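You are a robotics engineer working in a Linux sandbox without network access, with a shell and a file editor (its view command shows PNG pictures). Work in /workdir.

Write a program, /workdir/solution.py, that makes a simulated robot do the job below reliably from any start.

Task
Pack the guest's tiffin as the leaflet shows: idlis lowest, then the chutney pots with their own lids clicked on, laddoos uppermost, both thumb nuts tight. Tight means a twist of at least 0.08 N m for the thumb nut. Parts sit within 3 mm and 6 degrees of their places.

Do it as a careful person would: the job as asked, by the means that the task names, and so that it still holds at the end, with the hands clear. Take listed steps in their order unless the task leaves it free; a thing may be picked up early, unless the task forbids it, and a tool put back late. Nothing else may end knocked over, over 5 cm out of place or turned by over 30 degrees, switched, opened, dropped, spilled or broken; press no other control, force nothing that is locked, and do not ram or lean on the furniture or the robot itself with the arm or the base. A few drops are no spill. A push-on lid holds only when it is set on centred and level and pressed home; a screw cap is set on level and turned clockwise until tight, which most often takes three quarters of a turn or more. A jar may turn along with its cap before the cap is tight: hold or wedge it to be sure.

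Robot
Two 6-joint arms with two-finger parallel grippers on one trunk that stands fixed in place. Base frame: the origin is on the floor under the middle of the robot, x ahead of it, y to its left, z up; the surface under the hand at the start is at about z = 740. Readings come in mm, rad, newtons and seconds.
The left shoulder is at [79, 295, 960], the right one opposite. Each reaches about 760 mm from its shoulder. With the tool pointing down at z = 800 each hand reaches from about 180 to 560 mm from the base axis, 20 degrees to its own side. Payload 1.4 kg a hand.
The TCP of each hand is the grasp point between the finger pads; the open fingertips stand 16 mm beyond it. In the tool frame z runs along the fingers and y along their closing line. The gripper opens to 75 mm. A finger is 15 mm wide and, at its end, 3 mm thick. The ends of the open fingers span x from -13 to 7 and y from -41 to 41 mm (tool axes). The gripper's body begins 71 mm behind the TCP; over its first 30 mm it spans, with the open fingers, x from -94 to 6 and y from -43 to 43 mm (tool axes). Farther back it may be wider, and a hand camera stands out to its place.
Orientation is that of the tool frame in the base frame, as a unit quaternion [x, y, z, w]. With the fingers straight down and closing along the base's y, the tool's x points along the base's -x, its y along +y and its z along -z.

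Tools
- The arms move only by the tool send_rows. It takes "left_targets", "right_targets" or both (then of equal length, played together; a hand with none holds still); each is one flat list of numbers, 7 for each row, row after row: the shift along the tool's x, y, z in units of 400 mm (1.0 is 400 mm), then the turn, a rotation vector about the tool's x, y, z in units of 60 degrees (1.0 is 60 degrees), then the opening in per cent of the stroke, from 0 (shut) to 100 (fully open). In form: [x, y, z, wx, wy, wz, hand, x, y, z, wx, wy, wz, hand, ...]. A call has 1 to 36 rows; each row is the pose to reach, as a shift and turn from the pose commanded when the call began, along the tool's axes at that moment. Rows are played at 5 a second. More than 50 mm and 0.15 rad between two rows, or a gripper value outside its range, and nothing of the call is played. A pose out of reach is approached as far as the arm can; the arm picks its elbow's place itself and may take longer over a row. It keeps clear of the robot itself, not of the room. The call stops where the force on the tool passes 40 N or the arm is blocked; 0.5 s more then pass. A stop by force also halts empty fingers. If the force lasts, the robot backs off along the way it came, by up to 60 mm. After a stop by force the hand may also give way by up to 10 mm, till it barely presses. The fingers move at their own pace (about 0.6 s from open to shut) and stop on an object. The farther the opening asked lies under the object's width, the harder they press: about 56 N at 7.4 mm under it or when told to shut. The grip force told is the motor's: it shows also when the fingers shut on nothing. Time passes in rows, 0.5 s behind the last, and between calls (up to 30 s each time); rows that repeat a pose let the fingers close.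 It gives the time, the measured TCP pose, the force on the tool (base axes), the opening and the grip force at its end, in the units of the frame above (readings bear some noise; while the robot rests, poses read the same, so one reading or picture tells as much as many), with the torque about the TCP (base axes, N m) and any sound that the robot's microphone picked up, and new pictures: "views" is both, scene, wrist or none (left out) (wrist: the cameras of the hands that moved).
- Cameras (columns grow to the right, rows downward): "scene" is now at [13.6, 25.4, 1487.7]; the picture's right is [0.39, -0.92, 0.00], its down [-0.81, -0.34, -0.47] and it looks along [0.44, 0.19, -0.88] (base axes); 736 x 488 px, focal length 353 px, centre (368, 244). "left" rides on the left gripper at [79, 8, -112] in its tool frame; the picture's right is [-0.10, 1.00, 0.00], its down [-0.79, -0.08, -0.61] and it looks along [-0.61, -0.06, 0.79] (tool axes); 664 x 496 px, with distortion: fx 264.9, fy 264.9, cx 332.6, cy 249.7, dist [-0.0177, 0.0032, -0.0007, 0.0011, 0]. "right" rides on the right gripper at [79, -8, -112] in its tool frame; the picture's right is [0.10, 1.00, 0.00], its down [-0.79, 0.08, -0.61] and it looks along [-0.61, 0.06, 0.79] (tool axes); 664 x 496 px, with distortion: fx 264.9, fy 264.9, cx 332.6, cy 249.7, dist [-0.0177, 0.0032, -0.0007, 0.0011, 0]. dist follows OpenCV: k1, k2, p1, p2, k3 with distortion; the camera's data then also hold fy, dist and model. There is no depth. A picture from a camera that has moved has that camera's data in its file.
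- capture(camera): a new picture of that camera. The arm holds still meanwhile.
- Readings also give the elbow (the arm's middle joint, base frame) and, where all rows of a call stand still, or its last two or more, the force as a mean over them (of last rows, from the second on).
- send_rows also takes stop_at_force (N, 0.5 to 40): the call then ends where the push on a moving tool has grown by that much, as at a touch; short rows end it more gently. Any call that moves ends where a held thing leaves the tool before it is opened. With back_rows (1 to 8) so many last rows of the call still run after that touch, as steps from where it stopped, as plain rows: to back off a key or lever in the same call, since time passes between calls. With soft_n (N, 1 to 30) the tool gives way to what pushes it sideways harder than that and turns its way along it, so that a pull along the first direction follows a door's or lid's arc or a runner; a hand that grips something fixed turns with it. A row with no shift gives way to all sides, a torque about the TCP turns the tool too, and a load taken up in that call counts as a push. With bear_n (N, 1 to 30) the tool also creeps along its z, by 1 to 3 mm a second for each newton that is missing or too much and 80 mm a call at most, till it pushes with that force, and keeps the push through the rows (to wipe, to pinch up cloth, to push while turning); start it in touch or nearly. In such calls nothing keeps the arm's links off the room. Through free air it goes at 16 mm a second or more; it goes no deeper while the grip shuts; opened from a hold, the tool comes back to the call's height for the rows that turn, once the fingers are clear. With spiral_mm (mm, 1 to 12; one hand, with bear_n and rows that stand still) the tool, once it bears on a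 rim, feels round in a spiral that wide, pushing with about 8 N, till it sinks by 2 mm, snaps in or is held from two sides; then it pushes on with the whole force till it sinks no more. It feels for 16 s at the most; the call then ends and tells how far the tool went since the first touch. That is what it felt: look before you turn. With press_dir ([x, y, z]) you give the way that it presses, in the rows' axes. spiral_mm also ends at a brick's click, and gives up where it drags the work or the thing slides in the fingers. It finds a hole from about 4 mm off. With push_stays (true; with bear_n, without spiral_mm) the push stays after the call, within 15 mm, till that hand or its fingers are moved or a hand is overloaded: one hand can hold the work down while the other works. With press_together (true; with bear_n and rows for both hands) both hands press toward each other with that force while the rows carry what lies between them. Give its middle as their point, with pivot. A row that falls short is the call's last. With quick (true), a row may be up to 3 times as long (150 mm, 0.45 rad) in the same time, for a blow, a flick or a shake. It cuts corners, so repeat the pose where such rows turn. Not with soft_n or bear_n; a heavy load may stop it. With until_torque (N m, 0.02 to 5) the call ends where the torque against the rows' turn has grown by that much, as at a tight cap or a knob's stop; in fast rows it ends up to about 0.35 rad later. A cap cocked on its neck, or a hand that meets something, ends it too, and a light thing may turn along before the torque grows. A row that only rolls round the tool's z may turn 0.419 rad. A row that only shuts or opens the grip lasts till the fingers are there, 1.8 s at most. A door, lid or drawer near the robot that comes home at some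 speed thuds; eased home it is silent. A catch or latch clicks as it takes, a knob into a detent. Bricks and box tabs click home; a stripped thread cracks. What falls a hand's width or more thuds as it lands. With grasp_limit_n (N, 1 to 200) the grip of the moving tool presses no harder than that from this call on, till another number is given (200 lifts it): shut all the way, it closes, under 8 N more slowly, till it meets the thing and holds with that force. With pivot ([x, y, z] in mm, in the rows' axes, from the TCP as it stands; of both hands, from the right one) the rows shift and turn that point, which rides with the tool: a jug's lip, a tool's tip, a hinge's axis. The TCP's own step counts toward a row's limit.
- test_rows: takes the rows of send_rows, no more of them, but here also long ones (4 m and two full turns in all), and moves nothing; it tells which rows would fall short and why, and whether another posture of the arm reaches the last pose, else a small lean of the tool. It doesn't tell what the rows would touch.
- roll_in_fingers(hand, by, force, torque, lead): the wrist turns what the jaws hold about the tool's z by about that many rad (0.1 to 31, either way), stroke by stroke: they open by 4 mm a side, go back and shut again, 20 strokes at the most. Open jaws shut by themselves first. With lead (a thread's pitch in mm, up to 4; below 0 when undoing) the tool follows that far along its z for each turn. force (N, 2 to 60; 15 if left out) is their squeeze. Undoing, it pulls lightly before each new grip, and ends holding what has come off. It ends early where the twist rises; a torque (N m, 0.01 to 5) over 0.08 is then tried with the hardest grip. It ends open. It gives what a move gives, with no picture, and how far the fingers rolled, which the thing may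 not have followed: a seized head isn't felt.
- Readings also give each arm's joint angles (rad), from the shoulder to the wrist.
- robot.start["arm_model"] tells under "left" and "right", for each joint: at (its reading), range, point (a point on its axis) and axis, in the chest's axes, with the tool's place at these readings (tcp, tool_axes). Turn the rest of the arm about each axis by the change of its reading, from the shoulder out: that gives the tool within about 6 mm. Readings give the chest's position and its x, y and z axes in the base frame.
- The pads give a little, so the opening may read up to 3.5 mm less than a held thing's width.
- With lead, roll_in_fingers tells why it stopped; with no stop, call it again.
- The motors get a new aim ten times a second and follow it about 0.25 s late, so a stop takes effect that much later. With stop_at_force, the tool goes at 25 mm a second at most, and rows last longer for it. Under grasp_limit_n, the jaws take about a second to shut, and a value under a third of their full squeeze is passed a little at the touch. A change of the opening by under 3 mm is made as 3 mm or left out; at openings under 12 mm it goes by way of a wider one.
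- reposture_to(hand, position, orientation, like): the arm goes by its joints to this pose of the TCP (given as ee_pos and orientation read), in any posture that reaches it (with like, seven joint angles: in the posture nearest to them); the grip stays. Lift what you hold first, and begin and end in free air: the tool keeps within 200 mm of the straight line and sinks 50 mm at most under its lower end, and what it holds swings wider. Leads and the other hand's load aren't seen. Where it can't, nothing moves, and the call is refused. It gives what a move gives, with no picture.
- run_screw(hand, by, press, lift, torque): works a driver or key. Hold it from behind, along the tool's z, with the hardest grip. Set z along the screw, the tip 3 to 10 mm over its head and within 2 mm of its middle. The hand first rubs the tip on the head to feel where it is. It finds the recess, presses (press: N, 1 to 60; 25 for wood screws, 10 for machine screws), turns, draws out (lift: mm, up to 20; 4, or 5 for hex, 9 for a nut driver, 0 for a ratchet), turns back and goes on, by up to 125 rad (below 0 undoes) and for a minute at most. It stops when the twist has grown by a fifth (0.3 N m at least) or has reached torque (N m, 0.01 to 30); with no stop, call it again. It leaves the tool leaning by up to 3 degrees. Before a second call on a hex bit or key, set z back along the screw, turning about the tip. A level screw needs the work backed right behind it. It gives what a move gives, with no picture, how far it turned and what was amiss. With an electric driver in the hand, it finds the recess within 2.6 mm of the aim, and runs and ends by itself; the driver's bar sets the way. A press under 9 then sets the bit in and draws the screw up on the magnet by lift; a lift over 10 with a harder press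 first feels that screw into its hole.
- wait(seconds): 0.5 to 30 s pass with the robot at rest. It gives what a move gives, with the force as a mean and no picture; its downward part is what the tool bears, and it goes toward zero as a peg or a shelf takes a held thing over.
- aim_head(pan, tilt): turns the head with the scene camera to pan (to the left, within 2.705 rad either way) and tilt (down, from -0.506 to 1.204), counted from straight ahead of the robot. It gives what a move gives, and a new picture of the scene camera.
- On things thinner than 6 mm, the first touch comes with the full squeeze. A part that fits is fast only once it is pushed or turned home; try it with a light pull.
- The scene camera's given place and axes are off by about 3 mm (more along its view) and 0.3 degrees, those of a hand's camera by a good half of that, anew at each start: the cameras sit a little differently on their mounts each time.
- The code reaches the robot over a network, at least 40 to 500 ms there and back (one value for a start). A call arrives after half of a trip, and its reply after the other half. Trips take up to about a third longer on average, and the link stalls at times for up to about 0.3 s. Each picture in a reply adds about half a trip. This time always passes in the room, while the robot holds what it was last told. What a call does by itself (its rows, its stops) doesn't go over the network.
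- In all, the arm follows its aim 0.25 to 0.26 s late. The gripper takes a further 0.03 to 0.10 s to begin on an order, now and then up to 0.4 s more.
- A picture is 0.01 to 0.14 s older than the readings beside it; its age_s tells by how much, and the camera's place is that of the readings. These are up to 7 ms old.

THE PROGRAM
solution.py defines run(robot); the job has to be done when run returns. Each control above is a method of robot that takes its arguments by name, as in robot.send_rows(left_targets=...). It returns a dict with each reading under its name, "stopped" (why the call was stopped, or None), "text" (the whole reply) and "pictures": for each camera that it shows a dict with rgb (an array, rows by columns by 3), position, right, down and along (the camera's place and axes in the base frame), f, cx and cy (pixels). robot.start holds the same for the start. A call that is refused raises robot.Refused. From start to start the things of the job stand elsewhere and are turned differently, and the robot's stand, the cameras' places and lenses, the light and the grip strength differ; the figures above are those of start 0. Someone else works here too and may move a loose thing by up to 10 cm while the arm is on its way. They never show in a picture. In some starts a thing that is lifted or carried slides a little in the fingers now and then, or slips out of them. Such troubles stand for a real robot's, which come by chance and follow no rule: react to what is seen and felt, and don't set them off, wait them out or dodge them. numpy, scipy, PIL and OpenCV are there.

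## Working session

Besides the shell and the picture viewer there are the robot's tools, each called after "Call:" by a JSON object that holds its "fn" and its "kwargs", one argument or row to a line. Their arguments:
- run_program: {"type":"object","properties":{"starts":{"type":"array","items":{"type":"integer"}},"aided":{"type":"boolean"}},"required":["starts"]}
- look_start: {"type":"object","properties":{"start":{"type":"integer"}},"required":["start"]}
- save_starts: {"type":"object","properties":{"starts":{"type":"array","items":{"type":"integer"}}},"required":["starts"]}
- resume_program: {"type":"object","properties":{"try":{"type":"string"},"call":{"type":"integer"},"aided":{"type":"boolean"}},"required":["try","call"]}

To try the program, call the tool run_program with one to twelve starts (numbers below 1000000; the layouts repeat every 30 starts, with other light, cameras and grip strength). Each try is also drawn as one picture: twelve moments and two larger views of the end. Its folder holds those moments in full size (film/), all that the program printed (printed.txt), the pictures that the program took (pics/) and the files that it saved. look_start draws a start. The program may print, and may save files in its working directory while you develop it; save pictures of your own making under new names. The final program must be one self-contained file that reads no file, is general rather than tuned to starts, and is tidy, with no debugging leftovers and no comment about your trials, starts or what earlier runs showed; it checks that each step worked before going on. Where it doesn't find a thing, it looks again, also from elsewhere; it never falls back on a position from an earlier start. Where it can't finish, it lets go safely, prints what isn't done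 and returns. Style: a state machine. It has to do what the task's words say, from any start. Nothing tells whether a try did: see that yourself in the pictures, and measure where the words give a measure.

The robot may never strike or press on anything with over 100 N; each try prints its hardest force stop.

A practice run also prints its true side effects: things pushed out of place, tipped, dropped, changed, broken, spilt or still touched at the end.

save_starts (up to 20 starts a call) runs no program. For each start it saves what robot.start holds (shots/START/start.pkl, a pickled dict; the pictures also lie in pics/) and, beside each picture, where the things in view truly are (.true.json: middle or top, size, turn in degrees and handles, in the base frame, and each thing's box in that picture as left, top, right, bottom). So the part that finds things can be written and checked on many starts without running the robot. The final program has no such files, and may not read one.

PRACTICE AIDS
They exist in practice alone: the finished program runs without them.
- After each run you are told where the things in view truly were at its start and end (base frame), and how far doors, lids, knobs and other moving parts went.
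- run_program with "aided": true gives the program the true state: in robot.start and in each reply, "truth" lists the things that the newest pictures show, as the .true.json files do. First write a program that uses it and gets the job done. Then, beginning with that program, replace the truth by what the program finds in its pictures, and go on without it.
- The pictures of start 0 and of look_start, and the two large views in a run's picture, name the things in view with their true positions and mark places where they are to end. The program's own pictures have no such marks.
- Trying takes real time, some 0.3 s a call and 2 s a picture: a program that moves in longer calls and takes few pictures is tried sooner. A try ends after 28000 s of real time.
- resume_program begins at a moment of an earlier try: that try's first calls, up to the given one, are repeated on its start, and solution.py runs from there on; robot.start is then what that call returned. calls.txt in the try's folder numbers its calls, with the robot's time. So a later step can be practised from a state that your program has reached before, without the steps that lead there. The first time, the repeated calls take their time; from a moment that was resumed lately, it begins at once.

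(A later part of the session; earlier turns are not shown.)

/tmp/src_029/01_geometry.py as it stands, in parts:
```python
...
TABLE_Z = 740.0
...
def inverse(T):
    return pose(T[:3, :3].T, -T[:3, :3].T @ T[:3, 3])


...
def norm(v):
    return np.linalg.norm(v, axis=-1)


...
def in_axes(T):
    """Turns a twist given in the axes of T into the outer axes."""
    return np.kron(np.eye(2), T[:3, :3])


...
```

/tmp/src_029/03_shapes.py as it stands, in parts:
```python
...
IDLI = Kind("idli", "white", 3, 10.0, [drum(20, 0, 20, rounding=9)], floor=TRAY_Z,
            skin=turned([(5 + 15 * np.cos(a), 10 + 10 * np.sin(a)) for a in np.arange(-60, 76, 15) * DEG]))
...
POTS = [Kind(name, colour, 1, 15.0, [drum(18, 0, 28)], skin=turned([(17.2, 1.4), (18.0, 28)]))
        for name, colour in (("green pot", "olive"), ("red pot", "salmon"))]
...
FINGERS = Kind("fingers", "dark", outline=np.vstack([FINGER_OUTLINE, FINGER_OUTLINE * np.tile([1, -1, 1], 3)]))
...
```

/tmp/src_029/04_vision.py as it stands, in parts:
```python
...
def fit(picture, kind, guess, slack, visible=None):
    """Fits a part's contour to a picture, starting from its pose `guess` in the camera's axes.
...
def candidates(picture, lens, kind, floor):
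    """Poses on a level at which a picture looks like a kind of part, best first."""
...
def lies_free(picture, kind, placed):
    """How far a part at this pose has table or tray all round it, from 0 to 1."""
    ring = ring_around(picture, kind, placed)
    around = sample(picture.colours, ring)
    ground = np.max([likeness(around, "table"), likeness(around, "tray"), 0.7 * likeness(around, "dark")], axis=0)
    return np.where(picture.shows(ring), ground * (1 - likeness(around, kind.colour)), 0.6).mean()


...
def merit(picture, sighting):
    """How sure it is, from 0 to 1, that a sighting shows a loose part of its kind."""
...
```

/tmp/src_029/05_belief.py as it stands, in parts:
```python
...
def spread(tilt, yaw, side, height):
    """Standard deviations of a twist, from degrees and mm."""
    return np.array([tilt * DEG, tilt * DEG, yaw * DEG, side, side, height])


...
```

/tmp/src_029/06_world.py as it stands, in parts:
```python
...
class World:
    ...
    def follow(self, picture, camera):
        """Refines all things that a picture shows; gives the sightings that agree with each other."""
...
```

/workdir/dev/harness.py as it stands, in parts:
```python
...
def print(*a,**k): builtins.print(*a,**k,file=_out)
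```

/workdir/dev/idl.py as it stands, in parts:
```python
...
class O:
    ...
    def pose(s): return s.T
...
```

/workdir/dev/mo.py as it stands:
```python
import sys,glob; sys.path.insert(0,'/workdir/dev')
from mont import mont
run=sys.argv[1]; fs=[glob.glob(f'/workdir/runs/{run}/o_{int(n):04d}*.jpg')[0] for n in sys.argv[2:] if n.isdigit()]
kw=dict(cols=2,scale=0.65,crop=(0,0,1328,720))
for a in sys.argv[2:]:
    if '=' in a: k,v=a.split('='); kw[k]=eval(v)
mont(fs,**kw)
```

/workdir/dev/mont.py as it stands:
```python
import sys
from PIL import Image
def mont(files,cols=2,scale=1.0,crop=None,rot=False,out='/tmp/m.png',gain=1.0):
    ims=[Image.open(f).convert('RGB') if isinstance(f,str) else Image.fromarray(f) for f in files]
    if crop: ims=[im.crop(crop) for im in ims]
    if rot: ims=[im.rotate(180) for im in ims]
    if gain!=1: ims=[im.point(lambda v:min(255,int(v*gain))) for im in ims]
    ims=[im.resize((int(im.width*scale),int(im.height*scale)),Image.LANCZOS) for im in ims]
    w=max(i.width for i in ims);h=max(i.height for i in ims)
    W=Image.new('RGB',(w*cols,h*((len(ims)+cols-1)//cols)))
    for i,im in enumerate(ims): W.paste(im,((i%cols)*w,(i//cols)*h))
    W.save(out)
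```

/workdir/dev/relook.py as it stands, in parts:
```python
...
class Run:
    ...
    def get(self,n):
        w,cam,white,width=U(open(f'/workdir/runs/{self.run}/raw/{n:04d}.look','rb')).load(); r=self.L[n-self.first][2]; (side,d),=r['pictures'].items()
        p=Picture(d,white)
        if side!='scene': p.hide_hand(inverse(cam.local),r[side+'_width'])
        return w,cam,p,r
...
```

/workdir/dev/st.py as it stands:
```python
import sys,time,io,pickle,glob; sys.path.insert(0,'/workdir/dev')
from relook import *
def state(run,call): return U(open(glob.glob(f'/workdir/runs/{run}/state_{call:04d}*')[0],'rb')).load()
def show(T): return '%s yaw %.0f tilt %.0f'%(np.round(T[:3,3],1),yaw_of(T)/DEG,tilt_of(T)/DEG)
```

```bash
cd /workdir/dev && export OMP_NUM_THREADS=1 && python3 food2.py grd 029_start84 029_start88; grep -n -B12 -A3 -E "(pot|laddoo) does not sit" ../runs/029_start88/out.txt | cut -c1-190 | head -70
```

```text
--- 029_start84
599 6: T(+1.7 -1.3 z4 t0) E(+1.2 -1.3)
652 6: T(+1.7 -1.3 z4 t0) E(+1.4 -1.4) | 7: T(-1.8 +1.1 z4 t0) E(-1.6 +0.7)
694 6: T(+0.9 -2.5 z4 t0) E(+1.3 -2.7) | 7: T(-1.6 +0.1 z4 t0) E(-1.7 +0.2)
732 6: T(+1.3 +0.7 z4 t0) E(+1.7 -0.3) | 7: T(-1.6 +0.1 z4 t0) E(-1.2 +0.6)
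772 6: T(+1.3 +0.7 z4 t0) E(+1.5 -0.4) | 7: T(-2.6 -0.1 z4 t0) E(-2.7 -0.0)
806 6: T(+1.3 +0.7 z4 t0) E(+1.7 -0.1) | 7: T(-0.6 +0.3 z4 t0) E(-0.4 +0.7)
900 11: T(-0.4 -0.7 z4 t0) E(-0.4 -1.0)
933 11: T(-0.4 -0.7 z4 t0) E(-0.3 -1.3) | 12: T(-0.1 +1.5 z4 t0) E(+0.1 +1.2)
968 11: T(+0.4 -1.3 z4 t0) E(+0.0 -1.0) | 12: T(+0.7 +1.0 z4 t0) E(-0.2 +0.7) | 13: T(+0.1 +0.1 z4 t0) E(-0.4 +0.5)
998 11: T(+0.4 -1.3 z4 t0) E(+0.1 -0.4) | 12: T(+0.7 +1.0 z4 t0) E(+0.3 +1.1) | 13: T(+0.1 +0.1 z4 t0) E(-0.1 +0.7) | 14: T(-2.6 -0.4 z4 t0) E(-2.6 +0.3)
1034 11: T(+0.4 -1.3 z4 t0) E(+0.3 -0.4) | 12: T(-0.7 +0.7 z4 t0) E(+0.2 +1.0) | 13: T(+0.1 +0.1 z4 t0) E(+0.0 +0.8) | 14: T(+0.4 -1.3 z4 t0) E(+0.4 -0.5)
1117 11: T(+0.4 -1.3 z4 t0) E(+0.3 -0.5) | 12: T(-0.7 +0.7 z4 t0) E(+0.2 +1.0) | 13: T(+0.1 +0.1 z4 t0) E(+0.0 +0.7) | 14: T(+0.4 -1.3 z4 t0) E(+0.4 -0.5)
1160 11: T(+0.4 -1.3 z4 t0) E(+0.3 -0.5) | 12: T(-0.7 +0.7 z4 t0) E(+0.2 +1.0) | 13: T(+0.1 +0.1 z4 t0) E(-0.0 +0.8) | 14: T(+0.4 -1.3 z4 t0) E(+0.4 -0.5)
1187 11: T(+0.4 -1.3 z4 t0) E(+0.3 -0.5) | 12: T(-0.7 +0.7 z4 t0) E(+0.1 +1.0) | 13: T(+0.7 +1.0 z4 t0) E(-0.0 +0.8) | 14: T(+0.4 -1.3 z4 t0) E(+0.4 -0.4)
1218 11: T(+0.4 -1.3 z4 t0) E(+0.3 -0.5) | 12: T(-0.7 +0.7 z4 t0) E(+0.1 +1.0) | 13: T(+0.1 +0.1 z4 t0) E(-0.0 +0.8) | 14: T(+0.4 -1.3 z4 t0) E(+0.4 -0.4)
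1345 11: T(-0.1 -1.6 z4 t0) E(+0.3 -0.5) | 12: T(-0.7 +1.1 z4 t0) E(+0.1 +1.0) | 13: T(+0.1 +0.6 z4 t0) E(-0.0 +0.8) | 14: T(+1.3 -1.3 z4 t0) E(+0.4 -0.4)
1462 11: T(-0.1 -0.8 z4 t0) E(+0.2 -0.5) | 12: T(-0.3 +0.6 z4 t0) E(+0.1 +1.0) | 13: T(-0.3 +0.6 z4 t0) E(-0.1 +0.8) | 14: T(+0.5 -0.0 z4 t0) E(+0.4 -0.4)
--- 029_start88
313 6: T(-0.6 -1.9 z4 t0) E(+0.1 -2.3)
347 6: T(-0.6 -1.9 z4 t0) E(+0.0 -2.2) | 7: T(-0.5 +1.3 z4 t0) E(-1.3 +1.5)
395 6: T(-0.6 -1.9 z4 t0) E(+0.4 -2.6) | 7: T(-0.5 +1.3 z4 t0) E(-1.6 +2.0)
435 6: T(-1.2 +0.0 z4 t0) E(-0.4 -0.7) | 7: T(-0.5 +1.3 z4 t0) E(-1.2 +2.0)
470 6: T(-1.2 +0.0 z4 t0) E(-0.4 -0.7) | 7: T(-0.9 -0.9 z4 t0) E(-1.5 -0.2)
510 6: T(-1.2 +0.0 z4 t0) E(-0.4 -0.7) | 7: T(-1.2 +0.0 z4 t0) E(-1.7 +0.4)
583 11: T(-0.6 -0.7 z4 t0) E(-0.9 -0.2)
618 11: T(-0.6 -0.7 z4 t0) E(-0.6 +0.1) | 12: T(-0.1 +0.2 z4 t0) E(-0.5 +0.5)
649 11: T(-0.6 -0.7 z4 t0) E(-0.3 -0.1) | 12: T(-0.1 +0.2 z4 t0) E(-0.0 -0.5) | 13: T(+1.3 +0.6 z4 t0) E(+1.1 +0.3)
684 11: T(-0.6 -0.7 z4 t0) E(-0.4 +0.0) | 12: T(-0.1 +0.2 z4 t0) E(-0.4 -0.3) | 13: T(+1.3 +0.6 z4 t0) E(+1.4 +0.1) | 14: T(+3.0 -0.4 z4 t0) E(+3.2 +0.6)
715 11: T(-0.6 -0.7 z4 t0) E(-0.1 +0.1) | 12: T(-0.1 +0.2 z4 t0) E(-0.5 -0.4) | 13: T(+1.3 +0.6 z4 t0) E(+0.6 -0.0) | 14: T(+1.7 -0.8 z4 t0) E(+1.8 -0.6)
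797 11: T(-0.6 -0.7 z4 t0) E(-0.2 +0.2) | 12: T(-0.1 +0.2 z4 t0) E(+0.3 +0.0) | 13: T(+1.3 +0.6 z4 t0) E(+0.7 -0.1) | 14: T(+1.7 -0.8 z4 t0) E(+1.7 -0.6)
835 11: T(-0.6 -0.7 z4 t0) E(-0.2 +0.2) | 12: T(-0.1 +0.2 z4 t0) E(+0.3 -0.0) | 13: T(+1.3 +0.6 z4 t0) E(+0.7 -0.1) | 14: T(+1.7 -0.8 z4 t0) E(+1.7 -0.6)
862 11: T(-0.6 -0.7 z4 t0) E(-0.3 +0.2) | 12: T(-0.1 +0.2 z4 t0) E(+0.3 +0.0) | 13: T(+1.3 +0.6 z4 t0) E(+0.7 -0.1) | 14: T(+1.7 -0.8 z4 t0) E(+1.7 -0.6)
896 11: T(-0.6 -0.7 z4 t0) E(-0.3 +0.1) | 12: T(-0.1 +0.2 z4 t0) E(+0.3 +0.0) | 13: T(+1.3 +0.6 z4 t0) E(+0.8 -0.1) | 14: T(+1.7 -0.8 z4 t0) E(+1.8 -0.8)
1001 11: T(-1.0 +0.2 z4 t0) E(-0.3 +0.1) | 12: T(+0.3 +0.7 z4 t0) E(+0.4 -0.0) | 13: T(+1.7 +1.2 z4 t0) E(+0.8 -0.1) | 14: T(+1.7 -1.0 z4 t0) E(+1.7 -0.8)
1135 11: T(-0.5 +0.3 z4 t0) E(-0.3 +0.0) | 12: T(-0.5 +0.3 z4 t0) E(+0.4 -0.1) | 13: T(+0.8 +0.8 z4 t0) E(+0.7 -0.1) | 14: T(+2.3 -0.8 z4 t0) E(+1.8 -0.8)
1155 11: T(-0.9 -0.2 z4 t0) E(-0.3 -0.0) | 12: T(+0.1 -0.6 z4 t0) E(+0.4 -0.1) | 13: T(+1.4 +0.0 z4 t0) E(+0.7 -0.2) | 14: T(+1.0 -0.9 z4 t0) E(+1.8 -0.8)
257-    settle 2.5 -> 1.1 (3)
258-  #380 look 9 green pot lid UNSEEN [383.2  14.  819.6] yaw -86.0 tilt 0.4 inhand [-0. -0. -0.  0. -0. -0.]
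259-    settle 1.1 -> 0.4 (2)
260-  #383 look 9 green pot lid UNSEEN [383.9  14.2 820.6] yaw -86.0 tilt 0.4 inhand [ 0.  0. -0.  0. -0. -0.]
261-    settle 1.3 -> 0.8 (1)
262-    #386 fingers 0.0 -> 40.9  F 24.8
263-   #387 heard: snap
264-    #390 fingers 45.9 -> 45.9  F 0.1
265-#391 == check step 6 green pot
266-  #392 look 9 green pot lid UNSEEN [385.1  15.9 809.6] yaw -106.1 tilt 0.1
267-  #395 look 8 green pot lid UNSEEN [384.9  14.3 809.6] yaw -106.1 tilt 0.1
268-   mate red pot [  2.  -21.4   3.8] yaw 0.0 tilt 0.0 off [2.  1.6 0.2]
269:Setback: the red pot does not sit right
270-   RESULT green pot [ 2.6 23.4  3.6] yaw -0.0 tilt 0.0 off [2.6 0.4 0. ]
271:Setback: the green pot does not sit right
272-#395 == choose step 6 green pot
273-   plan right closed green pot [384.7  13.  789.1] yaw -106.0 tilt 0.1 pitch 24 to [385.1  15.6 789.1] yaw -106.0 tilt 0.1 0.8s
274-#395 == fetch step 6 green pot
--
468-  #673 look 5 laddoo UNSEEN [339.5  10.2 841.3] yaw 69.1 tilt 4.3 | truth [336.   7. 861.] yaw -20 tilt 2 z [845.0, 877.0] inhand [-0.  0. -0. -0. -0.  0.]
469-    settle 2.0 -> 0.5 (1)
470-  #675 look 6 laddoo UNSEEN [339.2   9.2 837.7] yaw 69.2 tilt 4.1 | truth [335.   6. 857.] yaw -20 tilt 2 z [841.0, 873.0] inhand [-0. -0. -0. -0. -0. -0.]
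471-    settle 1.8 -> 0.3 (1)
472-    #679 fingers 36.2 -> 36.1  F 0.1
473-#680 == check step 14 laddoo
474-  #681 look 7 laddoo 0.71/0.58 [336.4   6.5 829. ] yaw -106.0 tilt 0.2 | truth [336.   6. 844.] yaw -20 tilt 0 z [829.0, 860.0]
475-  #684 look 7 laddoo 0.65/1.00 [336.5   6.5 828.9] yaw -106.0 tilt 0.2 | truth [336.   6. 844.] yaw -20 tilt 0 z [829.0, 860.0]
476-   mate laddoo [18.4 18.4  3.5] yaw 0.0 tilt 0.0 off [-0.3 -0.3 -0.1]
477-   mate laddoo [-18.3  18.7   3.5] yaw 0.0 tilt 0.0 off [ 0.5 -0.1 -0.1]
478-   mate laddoo [-19.7 -19.8   3.5] yaw 0.0 tilt 0.0 off [-0.9 -1.1 -0.1]
479-   RESULT laddoo [ 21.4 -20.6   3.6] yaw -0.0 tilt 0.0 off [ 2.7 -1.8 -0. ]
480:Setback: the laddoo does not sit right
481-#684 == choose step 14 laddoo
482-   plan right laddoo [336.5   6.5 828.9] yaw -106.0 tilt 0.2 pitch 8 to [339.    8.6 829. ] yaw -106.0 tilt 0.2 3.1s
483-#684 == fetch step 14 laddoo
```

```bash
cd /workdir && grep -n -B22 -A50 "slipped out" runs/029_start87/out.txt | cut -c1-200 | head -100
```

```text
213-  #317 look 6 idli UNSEEN [345.9 -53.4 759.9] yaw 74.1 tilt 0.2 | truth [345. -55. 771.] yaw -102 tilt 3 z [760.0, 783.0] inhand [-0. -0.  0.  0.  0.  0.]
214-    settle 1.8 -> 1.6 (3)
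215-    settle 1.2 -> 0.8 (3)
216-    #326 fingers 44.0 -> 44.5  F 0.1
217-#327 == check step 2 idli
218-  #328 look 8 idli 0.78/0.75 [343.4 -51.  748.6] yaw 73.9 tilt 0.1 | truth [344. -55. 759.] yaw -102 tilt 0 z [749.0, 769.0]
219-  #331 look 9 idli 0.79/1.00 [345.4 -53.1 748.7] yaw 73.9 tilt 0.1 | truth [344. -55. 759.] yaw -102 tilt 0 z [749.0, 769.0]
220-   mate idli [ 24.  -13.5   3.6] yaw 0.0 tilt 0.0 off [ 1.5 -0.5 -0. ]
221-   mate idli [ 2.7 32.2  3.6] yaw 0.0 tilt 0.0 off [2.7 6.2 0. ]
222-Setback: the idli does not sit right
223-   RESULT idli [-22.6 -12.6   3.7] yaw 0.0 tilt 0.0 off [-0.1  0.4  0.1]
224-#331 == choose step 4 idli
225-   plan left idli [309.4 -16.4 748.6] yaw 73.9 tilt 0.1 pitch 24 to [314.6 -20.7 748.6] yaw 73.9 tilt 0.1 6.7s
226-#331 == fetch step 4 idli
227-    #333 fingers 44.0 -> 44.0  F 0.0
228-  #335 look 9 idli UNSEEN [309.3 -16.5 748.6] yaw 74.0 tilt 0.1 | truth [311. -21. 759.] yaw -26 tilt 0 z [749.0, 769.0]
229-  #337 look 8 idli UNSEEN [309.1 -16.4 748.6] yaw 74.0 tilt 0.1 | truth [312. -21. 759.] yaw -26 tilt 0 z [749.0, 769.0]
230-    settle 1.4 -> 1.4 (0)
231-    settle 1.5 -> 0.8 (1)
232-    #340 fingers 0.0 -> 41.5  F 3.5
233-  #343 look 6 idli UNSEEN [306.8 -13.5 760.4] yaw 73.7 tilt 0.4 | truth [307. -19. 771.] yaw -26 tilt 2 z [760.0, 781.0] inhand [-0. -0. -0.  0.  0.  0.]
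234-#344 == put_in step 4 idli
235:Setback: the idli has slipped out
236-#345 == recover step 4 idli
237-    #346 fingers 0.0 -> 0.0  F 36.7
238-  #348 look 12 idli UNSEEN [353.8  -9.1 748.7] yaw 73.9 tilt 0.1 | truth [357. -10. 759.] yaw -148 tilt 0 z [749.0, 769.0]
239-  #350 look 10 idli UNSEEN [355.7 -10.2 748.7] yaw 74.1 tilt 0.1 | truth [357. -10. 759.] yaw -148 tilt 0 z [749.0, 769.0]
240-#350 == search step 4 idli
241-  #355 look 7 idli UNSEEN [353.8  -9.1 748.7] yaw 73.4 tilt 0.1 | truth [357. -10. 759.] yaw -148 tilt 0 z [749.0, 769.0]
242-  #357 look 2 idli UNSEEN [353.8  -9.1 748.7] yaw 73.4 tilt 0.1 | truth [357. -10. 759.] yaw -148 tilt 0 z [749.0, 769.0]
243-  #359 look 4 idli UNSEEN [353.8  -9.1 748.7] yaw 73.4 tilt 0.1 | truth [357. -10. 759.] yaw -148 tilt 0 z [749.0, 769.0]
244-  #361 look 6 idli UNSEEN [353.8  -9.  748.7] yaw 73.4 tilt 0.1 | truth [357. -10. 759.] yaw -148 tilt 0 z [749.0, 769.0]
245-  #363 look 9 idli UNSEEN [353.9  -9.1 748.7] yaw 73.8 tilt 0.2 | truth [357. -10. 759.] yaw -148 tilt 0 z [749.0, 769.0]
246-  #366 look 9 idli UNSEEN [353.8  -8.9 748.7] yaw 73.9 tilt 0.1 | truth [357. -10. 759.] yaw -148 tilt 0 z [749.0, 769.0]
247-  #368 look 3 idli UNSEEN [353.8  -8.9 748.7] yaw 73.9 tilt 0.1 | truth [357. -10. 759.] yaw -148 tilt 0 z [749.0, 769.0]
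248-  #370 look 12 idli UNSEEN [353.8  -8.9 748.7] yaw 73.8 tilt 0.1 | truth [357. -10. 759.] yaw -148 tilt 0 z [749.0, 769.0]
249-  #372 look 8 idli UNSEEN [353.6  -8.9 748.7] yaw 73.8 tilt 0.1 | truth [357. -10. 759.] yaw -148 tilt 0 z [749.0, 769.0]
250-  #374 look 16 idli UNSEEN [354.4 -10.9 748.7] yaw 74.1 tilt 0.1 | truth [357. -10. 759.] yaw -148 tilt 0 z [749.0, 769.0]
251-  #379 look 7 idli UNSEEN [353.7  -9.1 748.8] yaw 73.4 tilt 0.2 | truth [357. -10. 759.] yaw -148 tilt 0 z [749.0, 769.0]
252-  #381 look 2 idli UNSEEN [353.7  -9.1 748.8] yaw 73.4 tilt 0.2 | truth [357. -10. 759.] yaw -148 tilt 0 z [749.0, 769.0]
253-  #383 look 4 idli UNSEEN [353.7  -9.1 748.8] yaw 73.4 tilt 0.2 | truth [357. -10. 759.] yaw -148 tilt 0 z [749.0, 769.0]
254-  #385 look 6 idli UNSEEN [353.8  -9.  748.8] yaw 73.4 tilt 0.2 | truth [357. -10. 759.] yaw -148 tilt 0 z [749.0, 769.0]
255-  #387 look 10 idli UNSEEN [353.7  -9.  748.8] yaw 73.7 tilt 0.2 | truth [357. -10. 759.] yaw -148 tilt 0 z [749.0, 769.0]
256-  #390 look 9 idli UNSEEN [353.7  -8.9 748.8] yaw 73.7 tilt 0.1 | truth [357. -10. 759.] yaw -148 tilt 0 z [749.0, 769.0]
257-  #392 look 3 idli UNSEEN [353.7  -8.9 748.8] yaw 73.7 tilt 0.1 | truth [357. -10. 759.] yaw -148 tilt 0 z [749.0, 769.0]
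258-  #394 look 12 idli UNSEEN [353.6  -8.9 748.8] yaw 73.7 tilt 0.1 | truth [357. -10. 759.] yaw -148 tilt 0 z [749.0, 769.0]
259-  #396 look 8 idli UNSEEN [353.5  -8.9 748.8] yaw 73.7 tilt 0.1 | truth [357. -10. 759.] yaw -148 tilt 0 z [749.0, 769.0]
260-  #398 look 15 idli UNSEEN [354.3 -10.9 748.8] yaw 74.0 tilt 0.1 | truth [357. -10. 759.] yaw -148 tilt 0 z [749.0, 769.0]
261-Setback: the idli is nowhere to be seen
262-#398 == recover step 4 idli
263-    #399 fingers 44.0 -> 44.5  F 0.1
264-  #401 look 16 idli UNSEEN [353.1  -8.8 748.8] yaw 73.9 tilt 0.1 | truth [357. -10. 759.] yaw -148 tilt 0 z [749.0, 769.0]
265-  #403 look 9 idli UNSEEN [354.3  -7.3 748.8] yaw 73.7 tilt 0.1 | truth [357. -10. 759.] yaw -148 tilt 0 z [749.0, 769.0]
266-#403 == search step 4 idli
267-  #408 look 7 idli UNSEEN [353.8  -9.1 748.8] yaw 73.8 tilt 0.2 | truth [357. -10. 759.] yaw -148 tilt 0 z [749.0, 769.0]
268-  #410 look 2 idli UNSEEN [353.8  -9.1 748.8] yaw 73.8 tilt 0.2 | truth [357. -10. 759.] yaw -148 tilt 0 z [749.0, 769.0]
269-  #412 look 4 idli UNSEEN [353.8  -9.1 748.8] yaw 73.8 tilt 0.2 | truth [357. -10. 759.] yaw -148 tilt 0 z [749.0, 769.0]
270-  #414 look 6 idli UNSEEN [353.8  -9.1 748.8] yaw 73.8 tilt 0.2 | truth [357. -10. 759.] yaw -148 tilt 0 z [749.0, 769.0]
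271-  #416 look 9 idli UNSEEN [353.7  -9.  748.8] yaw 73.8 tilt 0.2 | truth [357. -10. 759.] yaw -148 tilt 0 z [749.0, 769.0]
272-  #419 look 9 idli UNSEEN [353.7  -8.9 748.8] yaw 73.8 tilt 0.2 | truth [357. -10. 759.] yaw -148 tilt 0 z [749.0, 769.0]
273-  #421 look 3 idli UNSEEN [353.7  -8.9 748.8] yaw 73.8 tilt 0.2 | truth [357. -10. 759.] yaw -148 tilt 0 z [749.0, 769.0]
274-  #423 look 12 idli UNSEEN [353.6  -8.9 748.8] yaw 73.8 tilt 0.1 | truth [357. -10. 759.] yaw -148 tilt 0 z [749.0, 769.0]
275-  #425 look 8 idli UNSEEN [353.6  -8.8 748.8] yaw 73.8 tilt 0.2 | truth [357. -10. 759.] yaw -148 tilt 0 z [749.0, 769.0]
276-  #427 look 16 idli UNSEEN [353.3 -10.3 748.8] yaw 74.0 tilt 0.2 | truth [357. -10. 759.] yaw -148 tilt 0 z [749.0, 769.0]
277-  #432 look 7 idli UNSEEN [353.8  -9.  748.8] yaw 73.4 tilt 0.2 | truth [357. -10. 759.] yaw -148 tilt 0 z [749.0, 769.0]
278-  #434 look 2 idli UNSEEN [353.8  -9.  748.8] yaw 73.4 tilt 0.2 | truth [357. -10. 759.] yaw -148 tilt 0 z [749.0, 769.0]
279-  #436 look 4 idli UNSEEN [353.8  -9.  748.8] yaw 73.4 tilt 0.2 | truth [357. -10. 759.] yaw -148 tilt 0 z [749.0, 769.0]
280-  #438 look 6 idli UNSEEN [353.8  -9.  748.8] yaw 73.4 tilt 0.2 | truth [357. -10. 759.] yaw -148 tilt 0 z [749.0, 769.0]
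281-  #440 look 9 idli UNSEEN [353.6  -9.  748.8] yaw 73.5 tilt 0.2 | truth [357. -10. 759.] yaw -148 tilt 0 z [749.0, 769.0]
282-  #443 look 9 idli UNSEEN [353.6  -8.8 748.8] yaw 73.7 tilt 0.2 | truth [357. -10. 759.] yaw -148 tilt 0 z [749.0, 769.0]
283-  #445 look 3 idli UNSEEN [353.6  -8.8 748.8] yaw 73.7 tilt 0.2 | truth [357. -10. 759.] yaw -148 tilt 0 z [749.0, 769.0]
284-  #447 look 12 idli UNSEEN [353.6  -8.8 748.8] yaw 73.7 tilt 0.2 | truth [357. -10. 759.] yaw -148 tilt 0 z [749.0, 769.0]
285-  #449 look 8 idli UNSEEN [353.4  -8.8 748.8] yaw 73.7 tilt 0.2 | truth [357. -10. 759.] yaw -148 tilt 0 z [749.0, 769.0]
```

```bash
cd /workdir/dev && export OMP_NUM_THREADS=1 && cat zoom.py; python3 mo.py 029_start87 331 348 350 401 2>&1 | tail -3; python3 - <<'E'
from st import *
L=log('029_start87')
for n in (343,348,350,401,403):
    print(n,[(t['centre'],t['tilt'],t['foot_top_z']) for t in L[n][2].get('truth',[]) if t['name'] in('small idli','tiffin frame')])
E
```

```text
# zoom.py RUN:n ... : crops around the top tin with estimate overlays after follow
from st import *
def crop(run,n,size=330,about=None,raw=False):
    w,cam,p,r=Run(run).get(n); f=w.follow(p,cam)
    tin=about(w) if about else [t for t in w.tiffin() if t.kind is TIN][-1]
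    c=carry(inverse(cam.pose()),carry(tin.pose(),[0,0,15.])); uv=p.project(c); R=p.focal[0]*72/c[2]; k=size/(2*R)
    M=np.array([[k,0,size/2-k*uv[0]],[0,k,size/2-k*uv[1]]])
    im=cv2.warpAffine(p.rgb,M,(size,size),flags=cv2.INTER_CUBIC); im=np.clip(255*(np.clip(im,0,255)/np.percentile(im,97))**0.8,0,255).astype(np.uint8)
    for t in w.things:
        if raw or t.seen_from(cam)[0][2,3]<40 or norm(t.pose()[:2,3]-tin.pose()[:2,3])>70 or t.kind.skin is None: continue
        P,q,_=contour(p,t.kind,t.seen_from(cam)[0])
        for a in q[::2]: cv2.circle(im,tuple((16*(M@[*a,1])).astype(int)),12,(255,255,0) if t in f else (255,0,0),-1,cv2.LINE_AA,4)
    cv2.putText(im,'%s:%d'%(run[-2:],n),(2,12),0,0.45,(0,255,255)); return im
if __name__=='__main__':
    ims=[crop('029_start'+a.split(':')[0] if '_' not in a else a.split(':')[0],int(a.split(':')[1])) for a in sys.argv[1:]]
    while len(ims)%4: ims.append(ims[0]*0)
    cv2.imwrite('/tmp/m.png',np.vstack([np.hstack(ims[i:i+4]) for i in range(0,len(ims),4)])[:,:,::-1])
343 [([338.0, -29.0, 823.0], 0, [740.0, 905.0]), ([355.0, -9.0, 763.0], 7, [750.0, 776.0]), ([307.0, -19.0, 771.0], 2, [760.0, 781.0]), ([341.0, -53.0, 762.0], 7, [750.0, 775.0])]
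348 [([338.0, -29.0, 823.0], 0, [740.0, 905.0]), ([357.0, -10.0, 759.0], 0, [749.0, 769.0]), ([317.0, -24.0, 759.0], 0, [749.0, 769.0]), ([345.0, -56.0, 759.0], 0, [749.0, 769.0])]
350 [([338.0, -29.0, 823.0], 0, [740.0, 905.0]), ([357.0, -10.0, 759.0], 0, [749.0, 769.0]), ([317.0, -24.0, 759.0], 0, [749.0, 769.0]), ([345.0, -56.0, 759.0], 0, [749.0, 769.0])]
401 [([338.0, -29.0, 823.0], 0, [740.0, 905.0]), ([357.0, -10.0, 759.0], 0, [749.0, 769.0]), ([317.0, -24.0, 759.0], 0, [749.0, 769.0]), ([345.0, -56.0, 759.0], 0, [749.0, 769.0])]
403 [([338.0, -29.0, 823.0], 0, [740.0, 905.0]), ([357.0, -10.0, 759.0], 0, [749.0, 769.0]), ([317.0, -24.0, 759.0], 0, [749.0, 769.0]), ([345.0, -56.0, 759.0], 0, [749.0, 769.0])]
```

View /tmp/m.png

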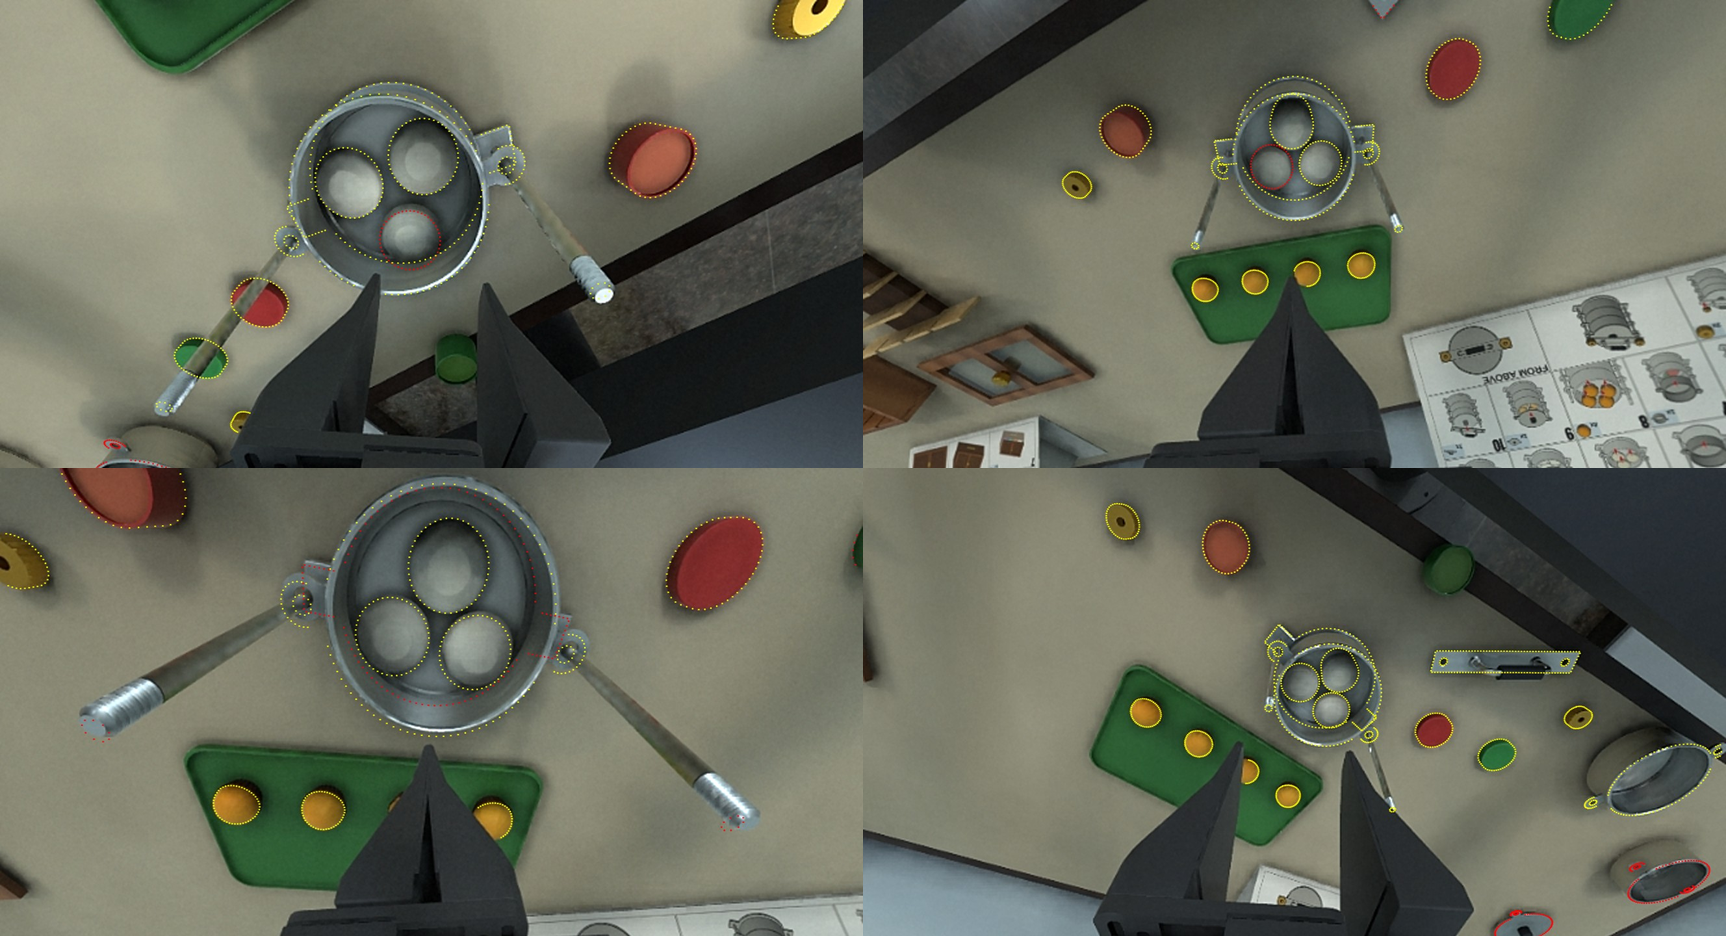

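```bash
cd /workdir/dev && export OMP_NUM_THREADS=1 && python3 - <<'E'
from st import *
for n in (343,348,350,355):
    w,cam,p,r=Run('029_start87').get(n)
    print(n,[(show(t.pose()),t.parent and getattr(t.parent,'kind',FINGERS).name,t.doubted) for t in w.things if t.kind is IDLI],[t.kind.name for t in w.missing])
    f=w.follow(p,cam)
    print('  ',[(show(t.pose()),t in f and (round(f[t].support,2),round(f[t].seen,2)),round(t.exposed,2)) for t in w.things if t.kind is IDLI])
E
```

```text
343 [('[359.3  -8.9 749.1] yaw 74 tilt 0', 'tin', False), ('[306.9 -13.9 760.6] yaw 74 tilt 0', 'fingers', False), ('[345.3 -53.2 748.8] yaw 74 tilt 0', 'tin', False)] ['green pot']
   [('[359.2  -9.  749.1] yaw 74 tilt 0', False, 0.0), ('[306.8 -13.5 760.4] yaw 74 tilt 0', False, 0.0), ('[345.2 -53.3 748.8] yaw 74 tilt 0', False, 0.0)]
348 [('[359.2  -9.  749.1] yaw 74 tilt 0', 'tin', False), ('[345.2 -53.3 748.8] yaw 74 tilt 0', 'tin', False)] ['green pot', 'idli']
   [('[358.8  -9.  749. ] yaw 74 tilt 0', (np.float64(0.92), np.float64(1.0)), np.float64(1.0)), ('[344.9 -53.2 748.8] yaw 74 tilt 0', False, 0.0)]
350 [('[358.8  -9.  749. ] yaw 74 tilt 0', 'tin', False), ('[344.9 -53.2 748.8] yaw 74 tilt 0', 'tin', False)] ['idli']
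   [('[360.6 -10.2 748.8] yaw 74 tilt 0', (np.float64(0.9), np.float64(1.0)), np.float64(1.0)), ('[347.3 -54.9 749.5] yaw 74 tilt 0', (np.float64(0.79), np.float64(1.0)), np.float64(1.0))]
355 [('[358.5  -9.3 748.9] yaw 73 tilt 0', 'tin', False), ('[344.4 -53.7 749.6] yaw 73 tilt 0', 'tin', False)] ['idli']
   [('[358.8  -9.2 748.9] yaw 73 tilt 0', False, 0.0), ('[344.9 -53.6 749.6] yaw 73 tilt 0', False, 0.0)]
```

```bash
cd /workdir/dev && export OMP_NUM_THREADS=1 && head -42 ../runs/029_start87/out.txt | cut -c1-150; python3 - <<'E'
from st import *
R=Run('029_start87'); L=R.L
print([(t['name'],t['centre']) for t in L[0][2].get('truth',[]) if 'pot' in t['name']])
import os
for n in range(1,120):
    if not os.path.exists(f'/workdir/runs/029_start87/raw/{n:04d}.look'): continue
    w,cam,p,r=R.get(n)
    T=[t for t in r.get('truth',[]) if t['name']=='green chutney pot']
    o=''
    if T:
        w.follow(p,cam)
        lens=cam.pose(); c=np.array(T[0]['centre'],float)
        root=in_axes(inverse(lens))*spread(0.4,8,5,3)
        for placed in candidates(p,lens,POTS[0],TABLE_Z):
            if norm(placed[:2,3]-c[:2])<20:
                s=fit(p,POTS[0],inverse(lens)@placed,root@root.T,None)
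                o+=' cand %s free %.2f'%(placed[:2,3],lies_free(p,POTS[0],inverse(lens)@placed))+(' sup %.2f fill %.2f seen %.2f merit %.2f'%(s.support,s.fill,s.seen,merit(p,s)) if s else ' nofit')
    print(n,list(r['pictures']),[t.kind.name for t in w.missing][:4],T[0]['centre'] if T else None,o)
E
```

```text
#0 == survey step 0 frame
  #6 look 10
  #8 look 5
  #10 look 13
  #12 look 9
  #14 look 13
  #17 look 9
  #19 look 4
  #21 look 5
  #23 look 12
  #25 look 11
#25 == search step 0 frame
  #30 look 10
  #32 look 4
  #34 look 5
  #36 look 12
  #38 look 11
  #41 look 10
  #43 look 5
  #45 look 13
  #47 look 9
  #49 look 13
#49 == choose step 0 frame
   plan left green pot lid [313.5 -54.8 739.8] yaw -0.2 tilt 0.0 pitch 0 to [325. 210. 740.] yaw 0.0 tilt 0.0 1.4s
#49 == fetch step 0 frame
    #51 fingers 54.0 -> 54.0  F 0.0
  #53 look 7 green pot lid 0.92/1.00 [313.4 -54.7 739.9] yaw -0.2 tilt 0.0
  #55 look 6 green pot lid 0.98/1.00 [313.3 -54.7 739.8] yaw -0.2 tilt 0.0
    settle 1.6 -> 1.6 (0)
    settle 1.2 -> 1.2 (0)
    #57 fingers 0.0 -> 40.5  F 8.9
  #60 look 6 green pot lid 1.00/0.65 [313.4 -54.9 753.2] yaw -0.3 tilt 0.2 inhand [ 0.1 -0.   0.  -0.4 -0.1 -0.3]
#60 == set_aside step 0 frame
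  #62 look 8 green pot lid 1.00/0.65 [325.2 209.4 772.6] yaw -0.1 tilt 0.2 inhand [-0.  -0.1 -0.  -0.  -0.  -0. ]
  #64 look 8 green pot lid 1.00/0.65 [325.2 209.4 753.3] yaw -0.1 tilt 0.2 inhand [ 0.1 -0.1  0.  -0.1 -0.   0.1]
    settle 1.4 -> 1.4 (0)
    #67 fingers 52.5 -> 52.5  F 0.1
  #69 look 7 green pot lid 0.98/1.00 [324.6 209.5 740. ] yaw -0.1 tilt 0.0
#69 == choose step 0 frame
   plan left frame [508.4 157.3 739.7] yaw 64.0 tilt 0.1 pitch 16 to [340. -30. 740.] yaw 75.0 tilt 0.0 1.1s
#69 == fetch step 0 frame
    #70 fingers 30.0 -> 29.5  F 0.0
[('green chutney pot', [198.0, 16.0, 754.0]), ('red chutney pot', [267.0, -162.0, 754.0])]
3 ['scene'] ['frame', 'tin', 'tin', 'tin'] [198.0, 16.0, 754.0]  cand [207.5  17.5] free 0.83 sup 0.71 fill 0.60 seen 1.00 merit 0.71
4 ['scene'] ['green pot'] [198.0, 16.0, 754.0]  cand [205.   17.5] free 0.83 sup 0.73 fill 0.61 seen 1.00 merit 0.73
6 ['right'] ['green pot'] [198.0, 16.0, 754.0] 
8 ['right'] ['green pot'] [198.0, 16.0, 754.0] 
10 ['right'] ['green pot'] [198.0, 16.0, 754.0]  cand [200.   32.5] free 0.61 sup 0.96 fill 0.40 seen 0.56 merit 0.18
12 ['right'] ['green pot'] [198.0, 16.0, 754.0] 
14 ['right'] ['green pot'] [198.0, 16.0, 754.0]  cand [200.   22.5] free 0.73 sup 0.98 fill 0.17 seen 1.00 merit 0.14
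17 ['left'] ['green pot'] [198.0, 16.0, 754.0] 
19 ['left'] ['green pot'] [198.0, 16.0, 754.0] 
21 ['left'] ['green pot'] [198.0, 16.0, 754.0] 
23 ['left'] ['green pot'] [198.0, 16.0, 754.0] 
25 ['left'] ['green pot'] [198.0, 16.0, 754.0] 
27 ['scene'] ['green pot'] [198.0, 16.0, 754.0]  cand [205.  15.] free 0.82 sup 0.73 fill 0.59 seen 1.00 merit 0.71
28 ['scene'] ['green pot'] [198.0, 16.0, 754.0]  cand [205.   17.5] free 0.84 sup 0.73 fill 0.58 seen 1.00 merit 0.70
30 ['left'] ['green pot'] [198.0, 16.0, 754.0] 
32 ['left'] ['green pot'] [198.0, 16.0, 754.0] 
34 ['left'] ['green pot'] [198.0, 16.0, 754.0] 
36 ['left'] ['green pot'] [198.0, 16.0, 754.0] 
38 ['left'] ['green pot'] [198.0, 16.0, 754.0] 
41 ['right'] ['green pot'] [198.0, 16.0, 754.0] 
43 ['right'] ['green pot'] [198.0, 16.0, 754.0] 
45 ['right'] ['green pot'] [198.0, 16.0, 754.0]  cand [197.5  32.5] free 0.62 sup 0.96 fill 0.39 seen 0.52 merit 0.11
47 ['right'] ['green pot'] [198.0, 16.0, 754.0] 
49 ['right'] ['green pot'] [198.0, 16.0, 754.0]  cand [197.5  22.5] free 0.70 sup 0.96 fill 0.22 seen 1.00 merit 0.22
53 ['left'] ['green pot'] [198.0, 16.0, 754.0]  cand [197.5  25. ] free 0.68 sup 0.83 fill 0.31 seen 0.48 merit 0.03
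55 ['left'] ['green pot'] [198.0, 16.0, 754.0]  cand [197.5  27.5] free 0.67 sup 0.71 fill 0.30 seen 0.44 merit 0.00
60 ['left'] ['green pot'] [198.0, 16.0, 754.0]  cand [197.5  27.5] free 0.67 sup 0.95 fill 0.31 seen 0.42 merit 0.00
62 ['left'] ['green pot'] [198.0, 16.0, 754.0] 
64 ['left'] ['green pot'] [198.0, 16.0, 754.0] 
69 ['left'] ['green pot'] [198.0, 16.0, 754.0] 
72 ['left'] ['green pot'] [198.0, 16.0, 754.0] 
74 ['left'] ['green pot'] [198.0, 16.0, 754.0] 
79 ['left'] ['green pot'] [198.0, 16.0, 754.0] 
81 ['left'] ['green pot'] [198.0, 16.0, 754.0] 
83 ['left'] ['green pot'] [198.0, 16.0, 754.0] 
85 ['left'] ['green pot'] [198.0, 16.0, 754.0] 
90 ['left'] ['green pot'] [198.0, 16.0, 754.0] 
93 ['left'] ['green pot'] [198.0, 16.0, 754.0]  cand [195.  20.] free 0.46 sup 1.00 fill 0.32 seen 0.92 merit 0.24
96 ['left'] ['green pot'] [198.0, 16.0, 754.0] 
98 ['left'] ['green pot'] [198.0, 16.0, 754.0] 
104 ['left'] ['green pot'] [198.0, 16.0, 754.0] 
106 ['left'] ['green pot'] [198.0, 16.0, 754.0]  cand [192.5  12.5] free 0.53 sup 1.00 fill 0.18 seen 0.71 merit 0.11
108 ['left'] ['green pot'] [198.0, 16.0, 754.0]  cand [190.   12.5] free 0.71 sup 0.98 fill 0.09 seen 0.94 merit 0.00
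112 ['left'] ['green pot'] [198.0, 16.0, 754.0]  cand [190.   12.5] free 0.70 sup 1.00 fill 0.11 seen 0.83 merit 0.03
116 ['left'] ['green pot'] [198.0, 16.0, 754.0]  cand [190.   12.5] free 0.71 sup 0.98 fill 0.10 seen 0.90 merit 0.00
118 ['left'] ['green pot'] [198.0, 16.0, 754.0]  cand [190.  10.] free 0.72 sup 0.96 fill 0.11 seen 1.00 merit 0.01
```

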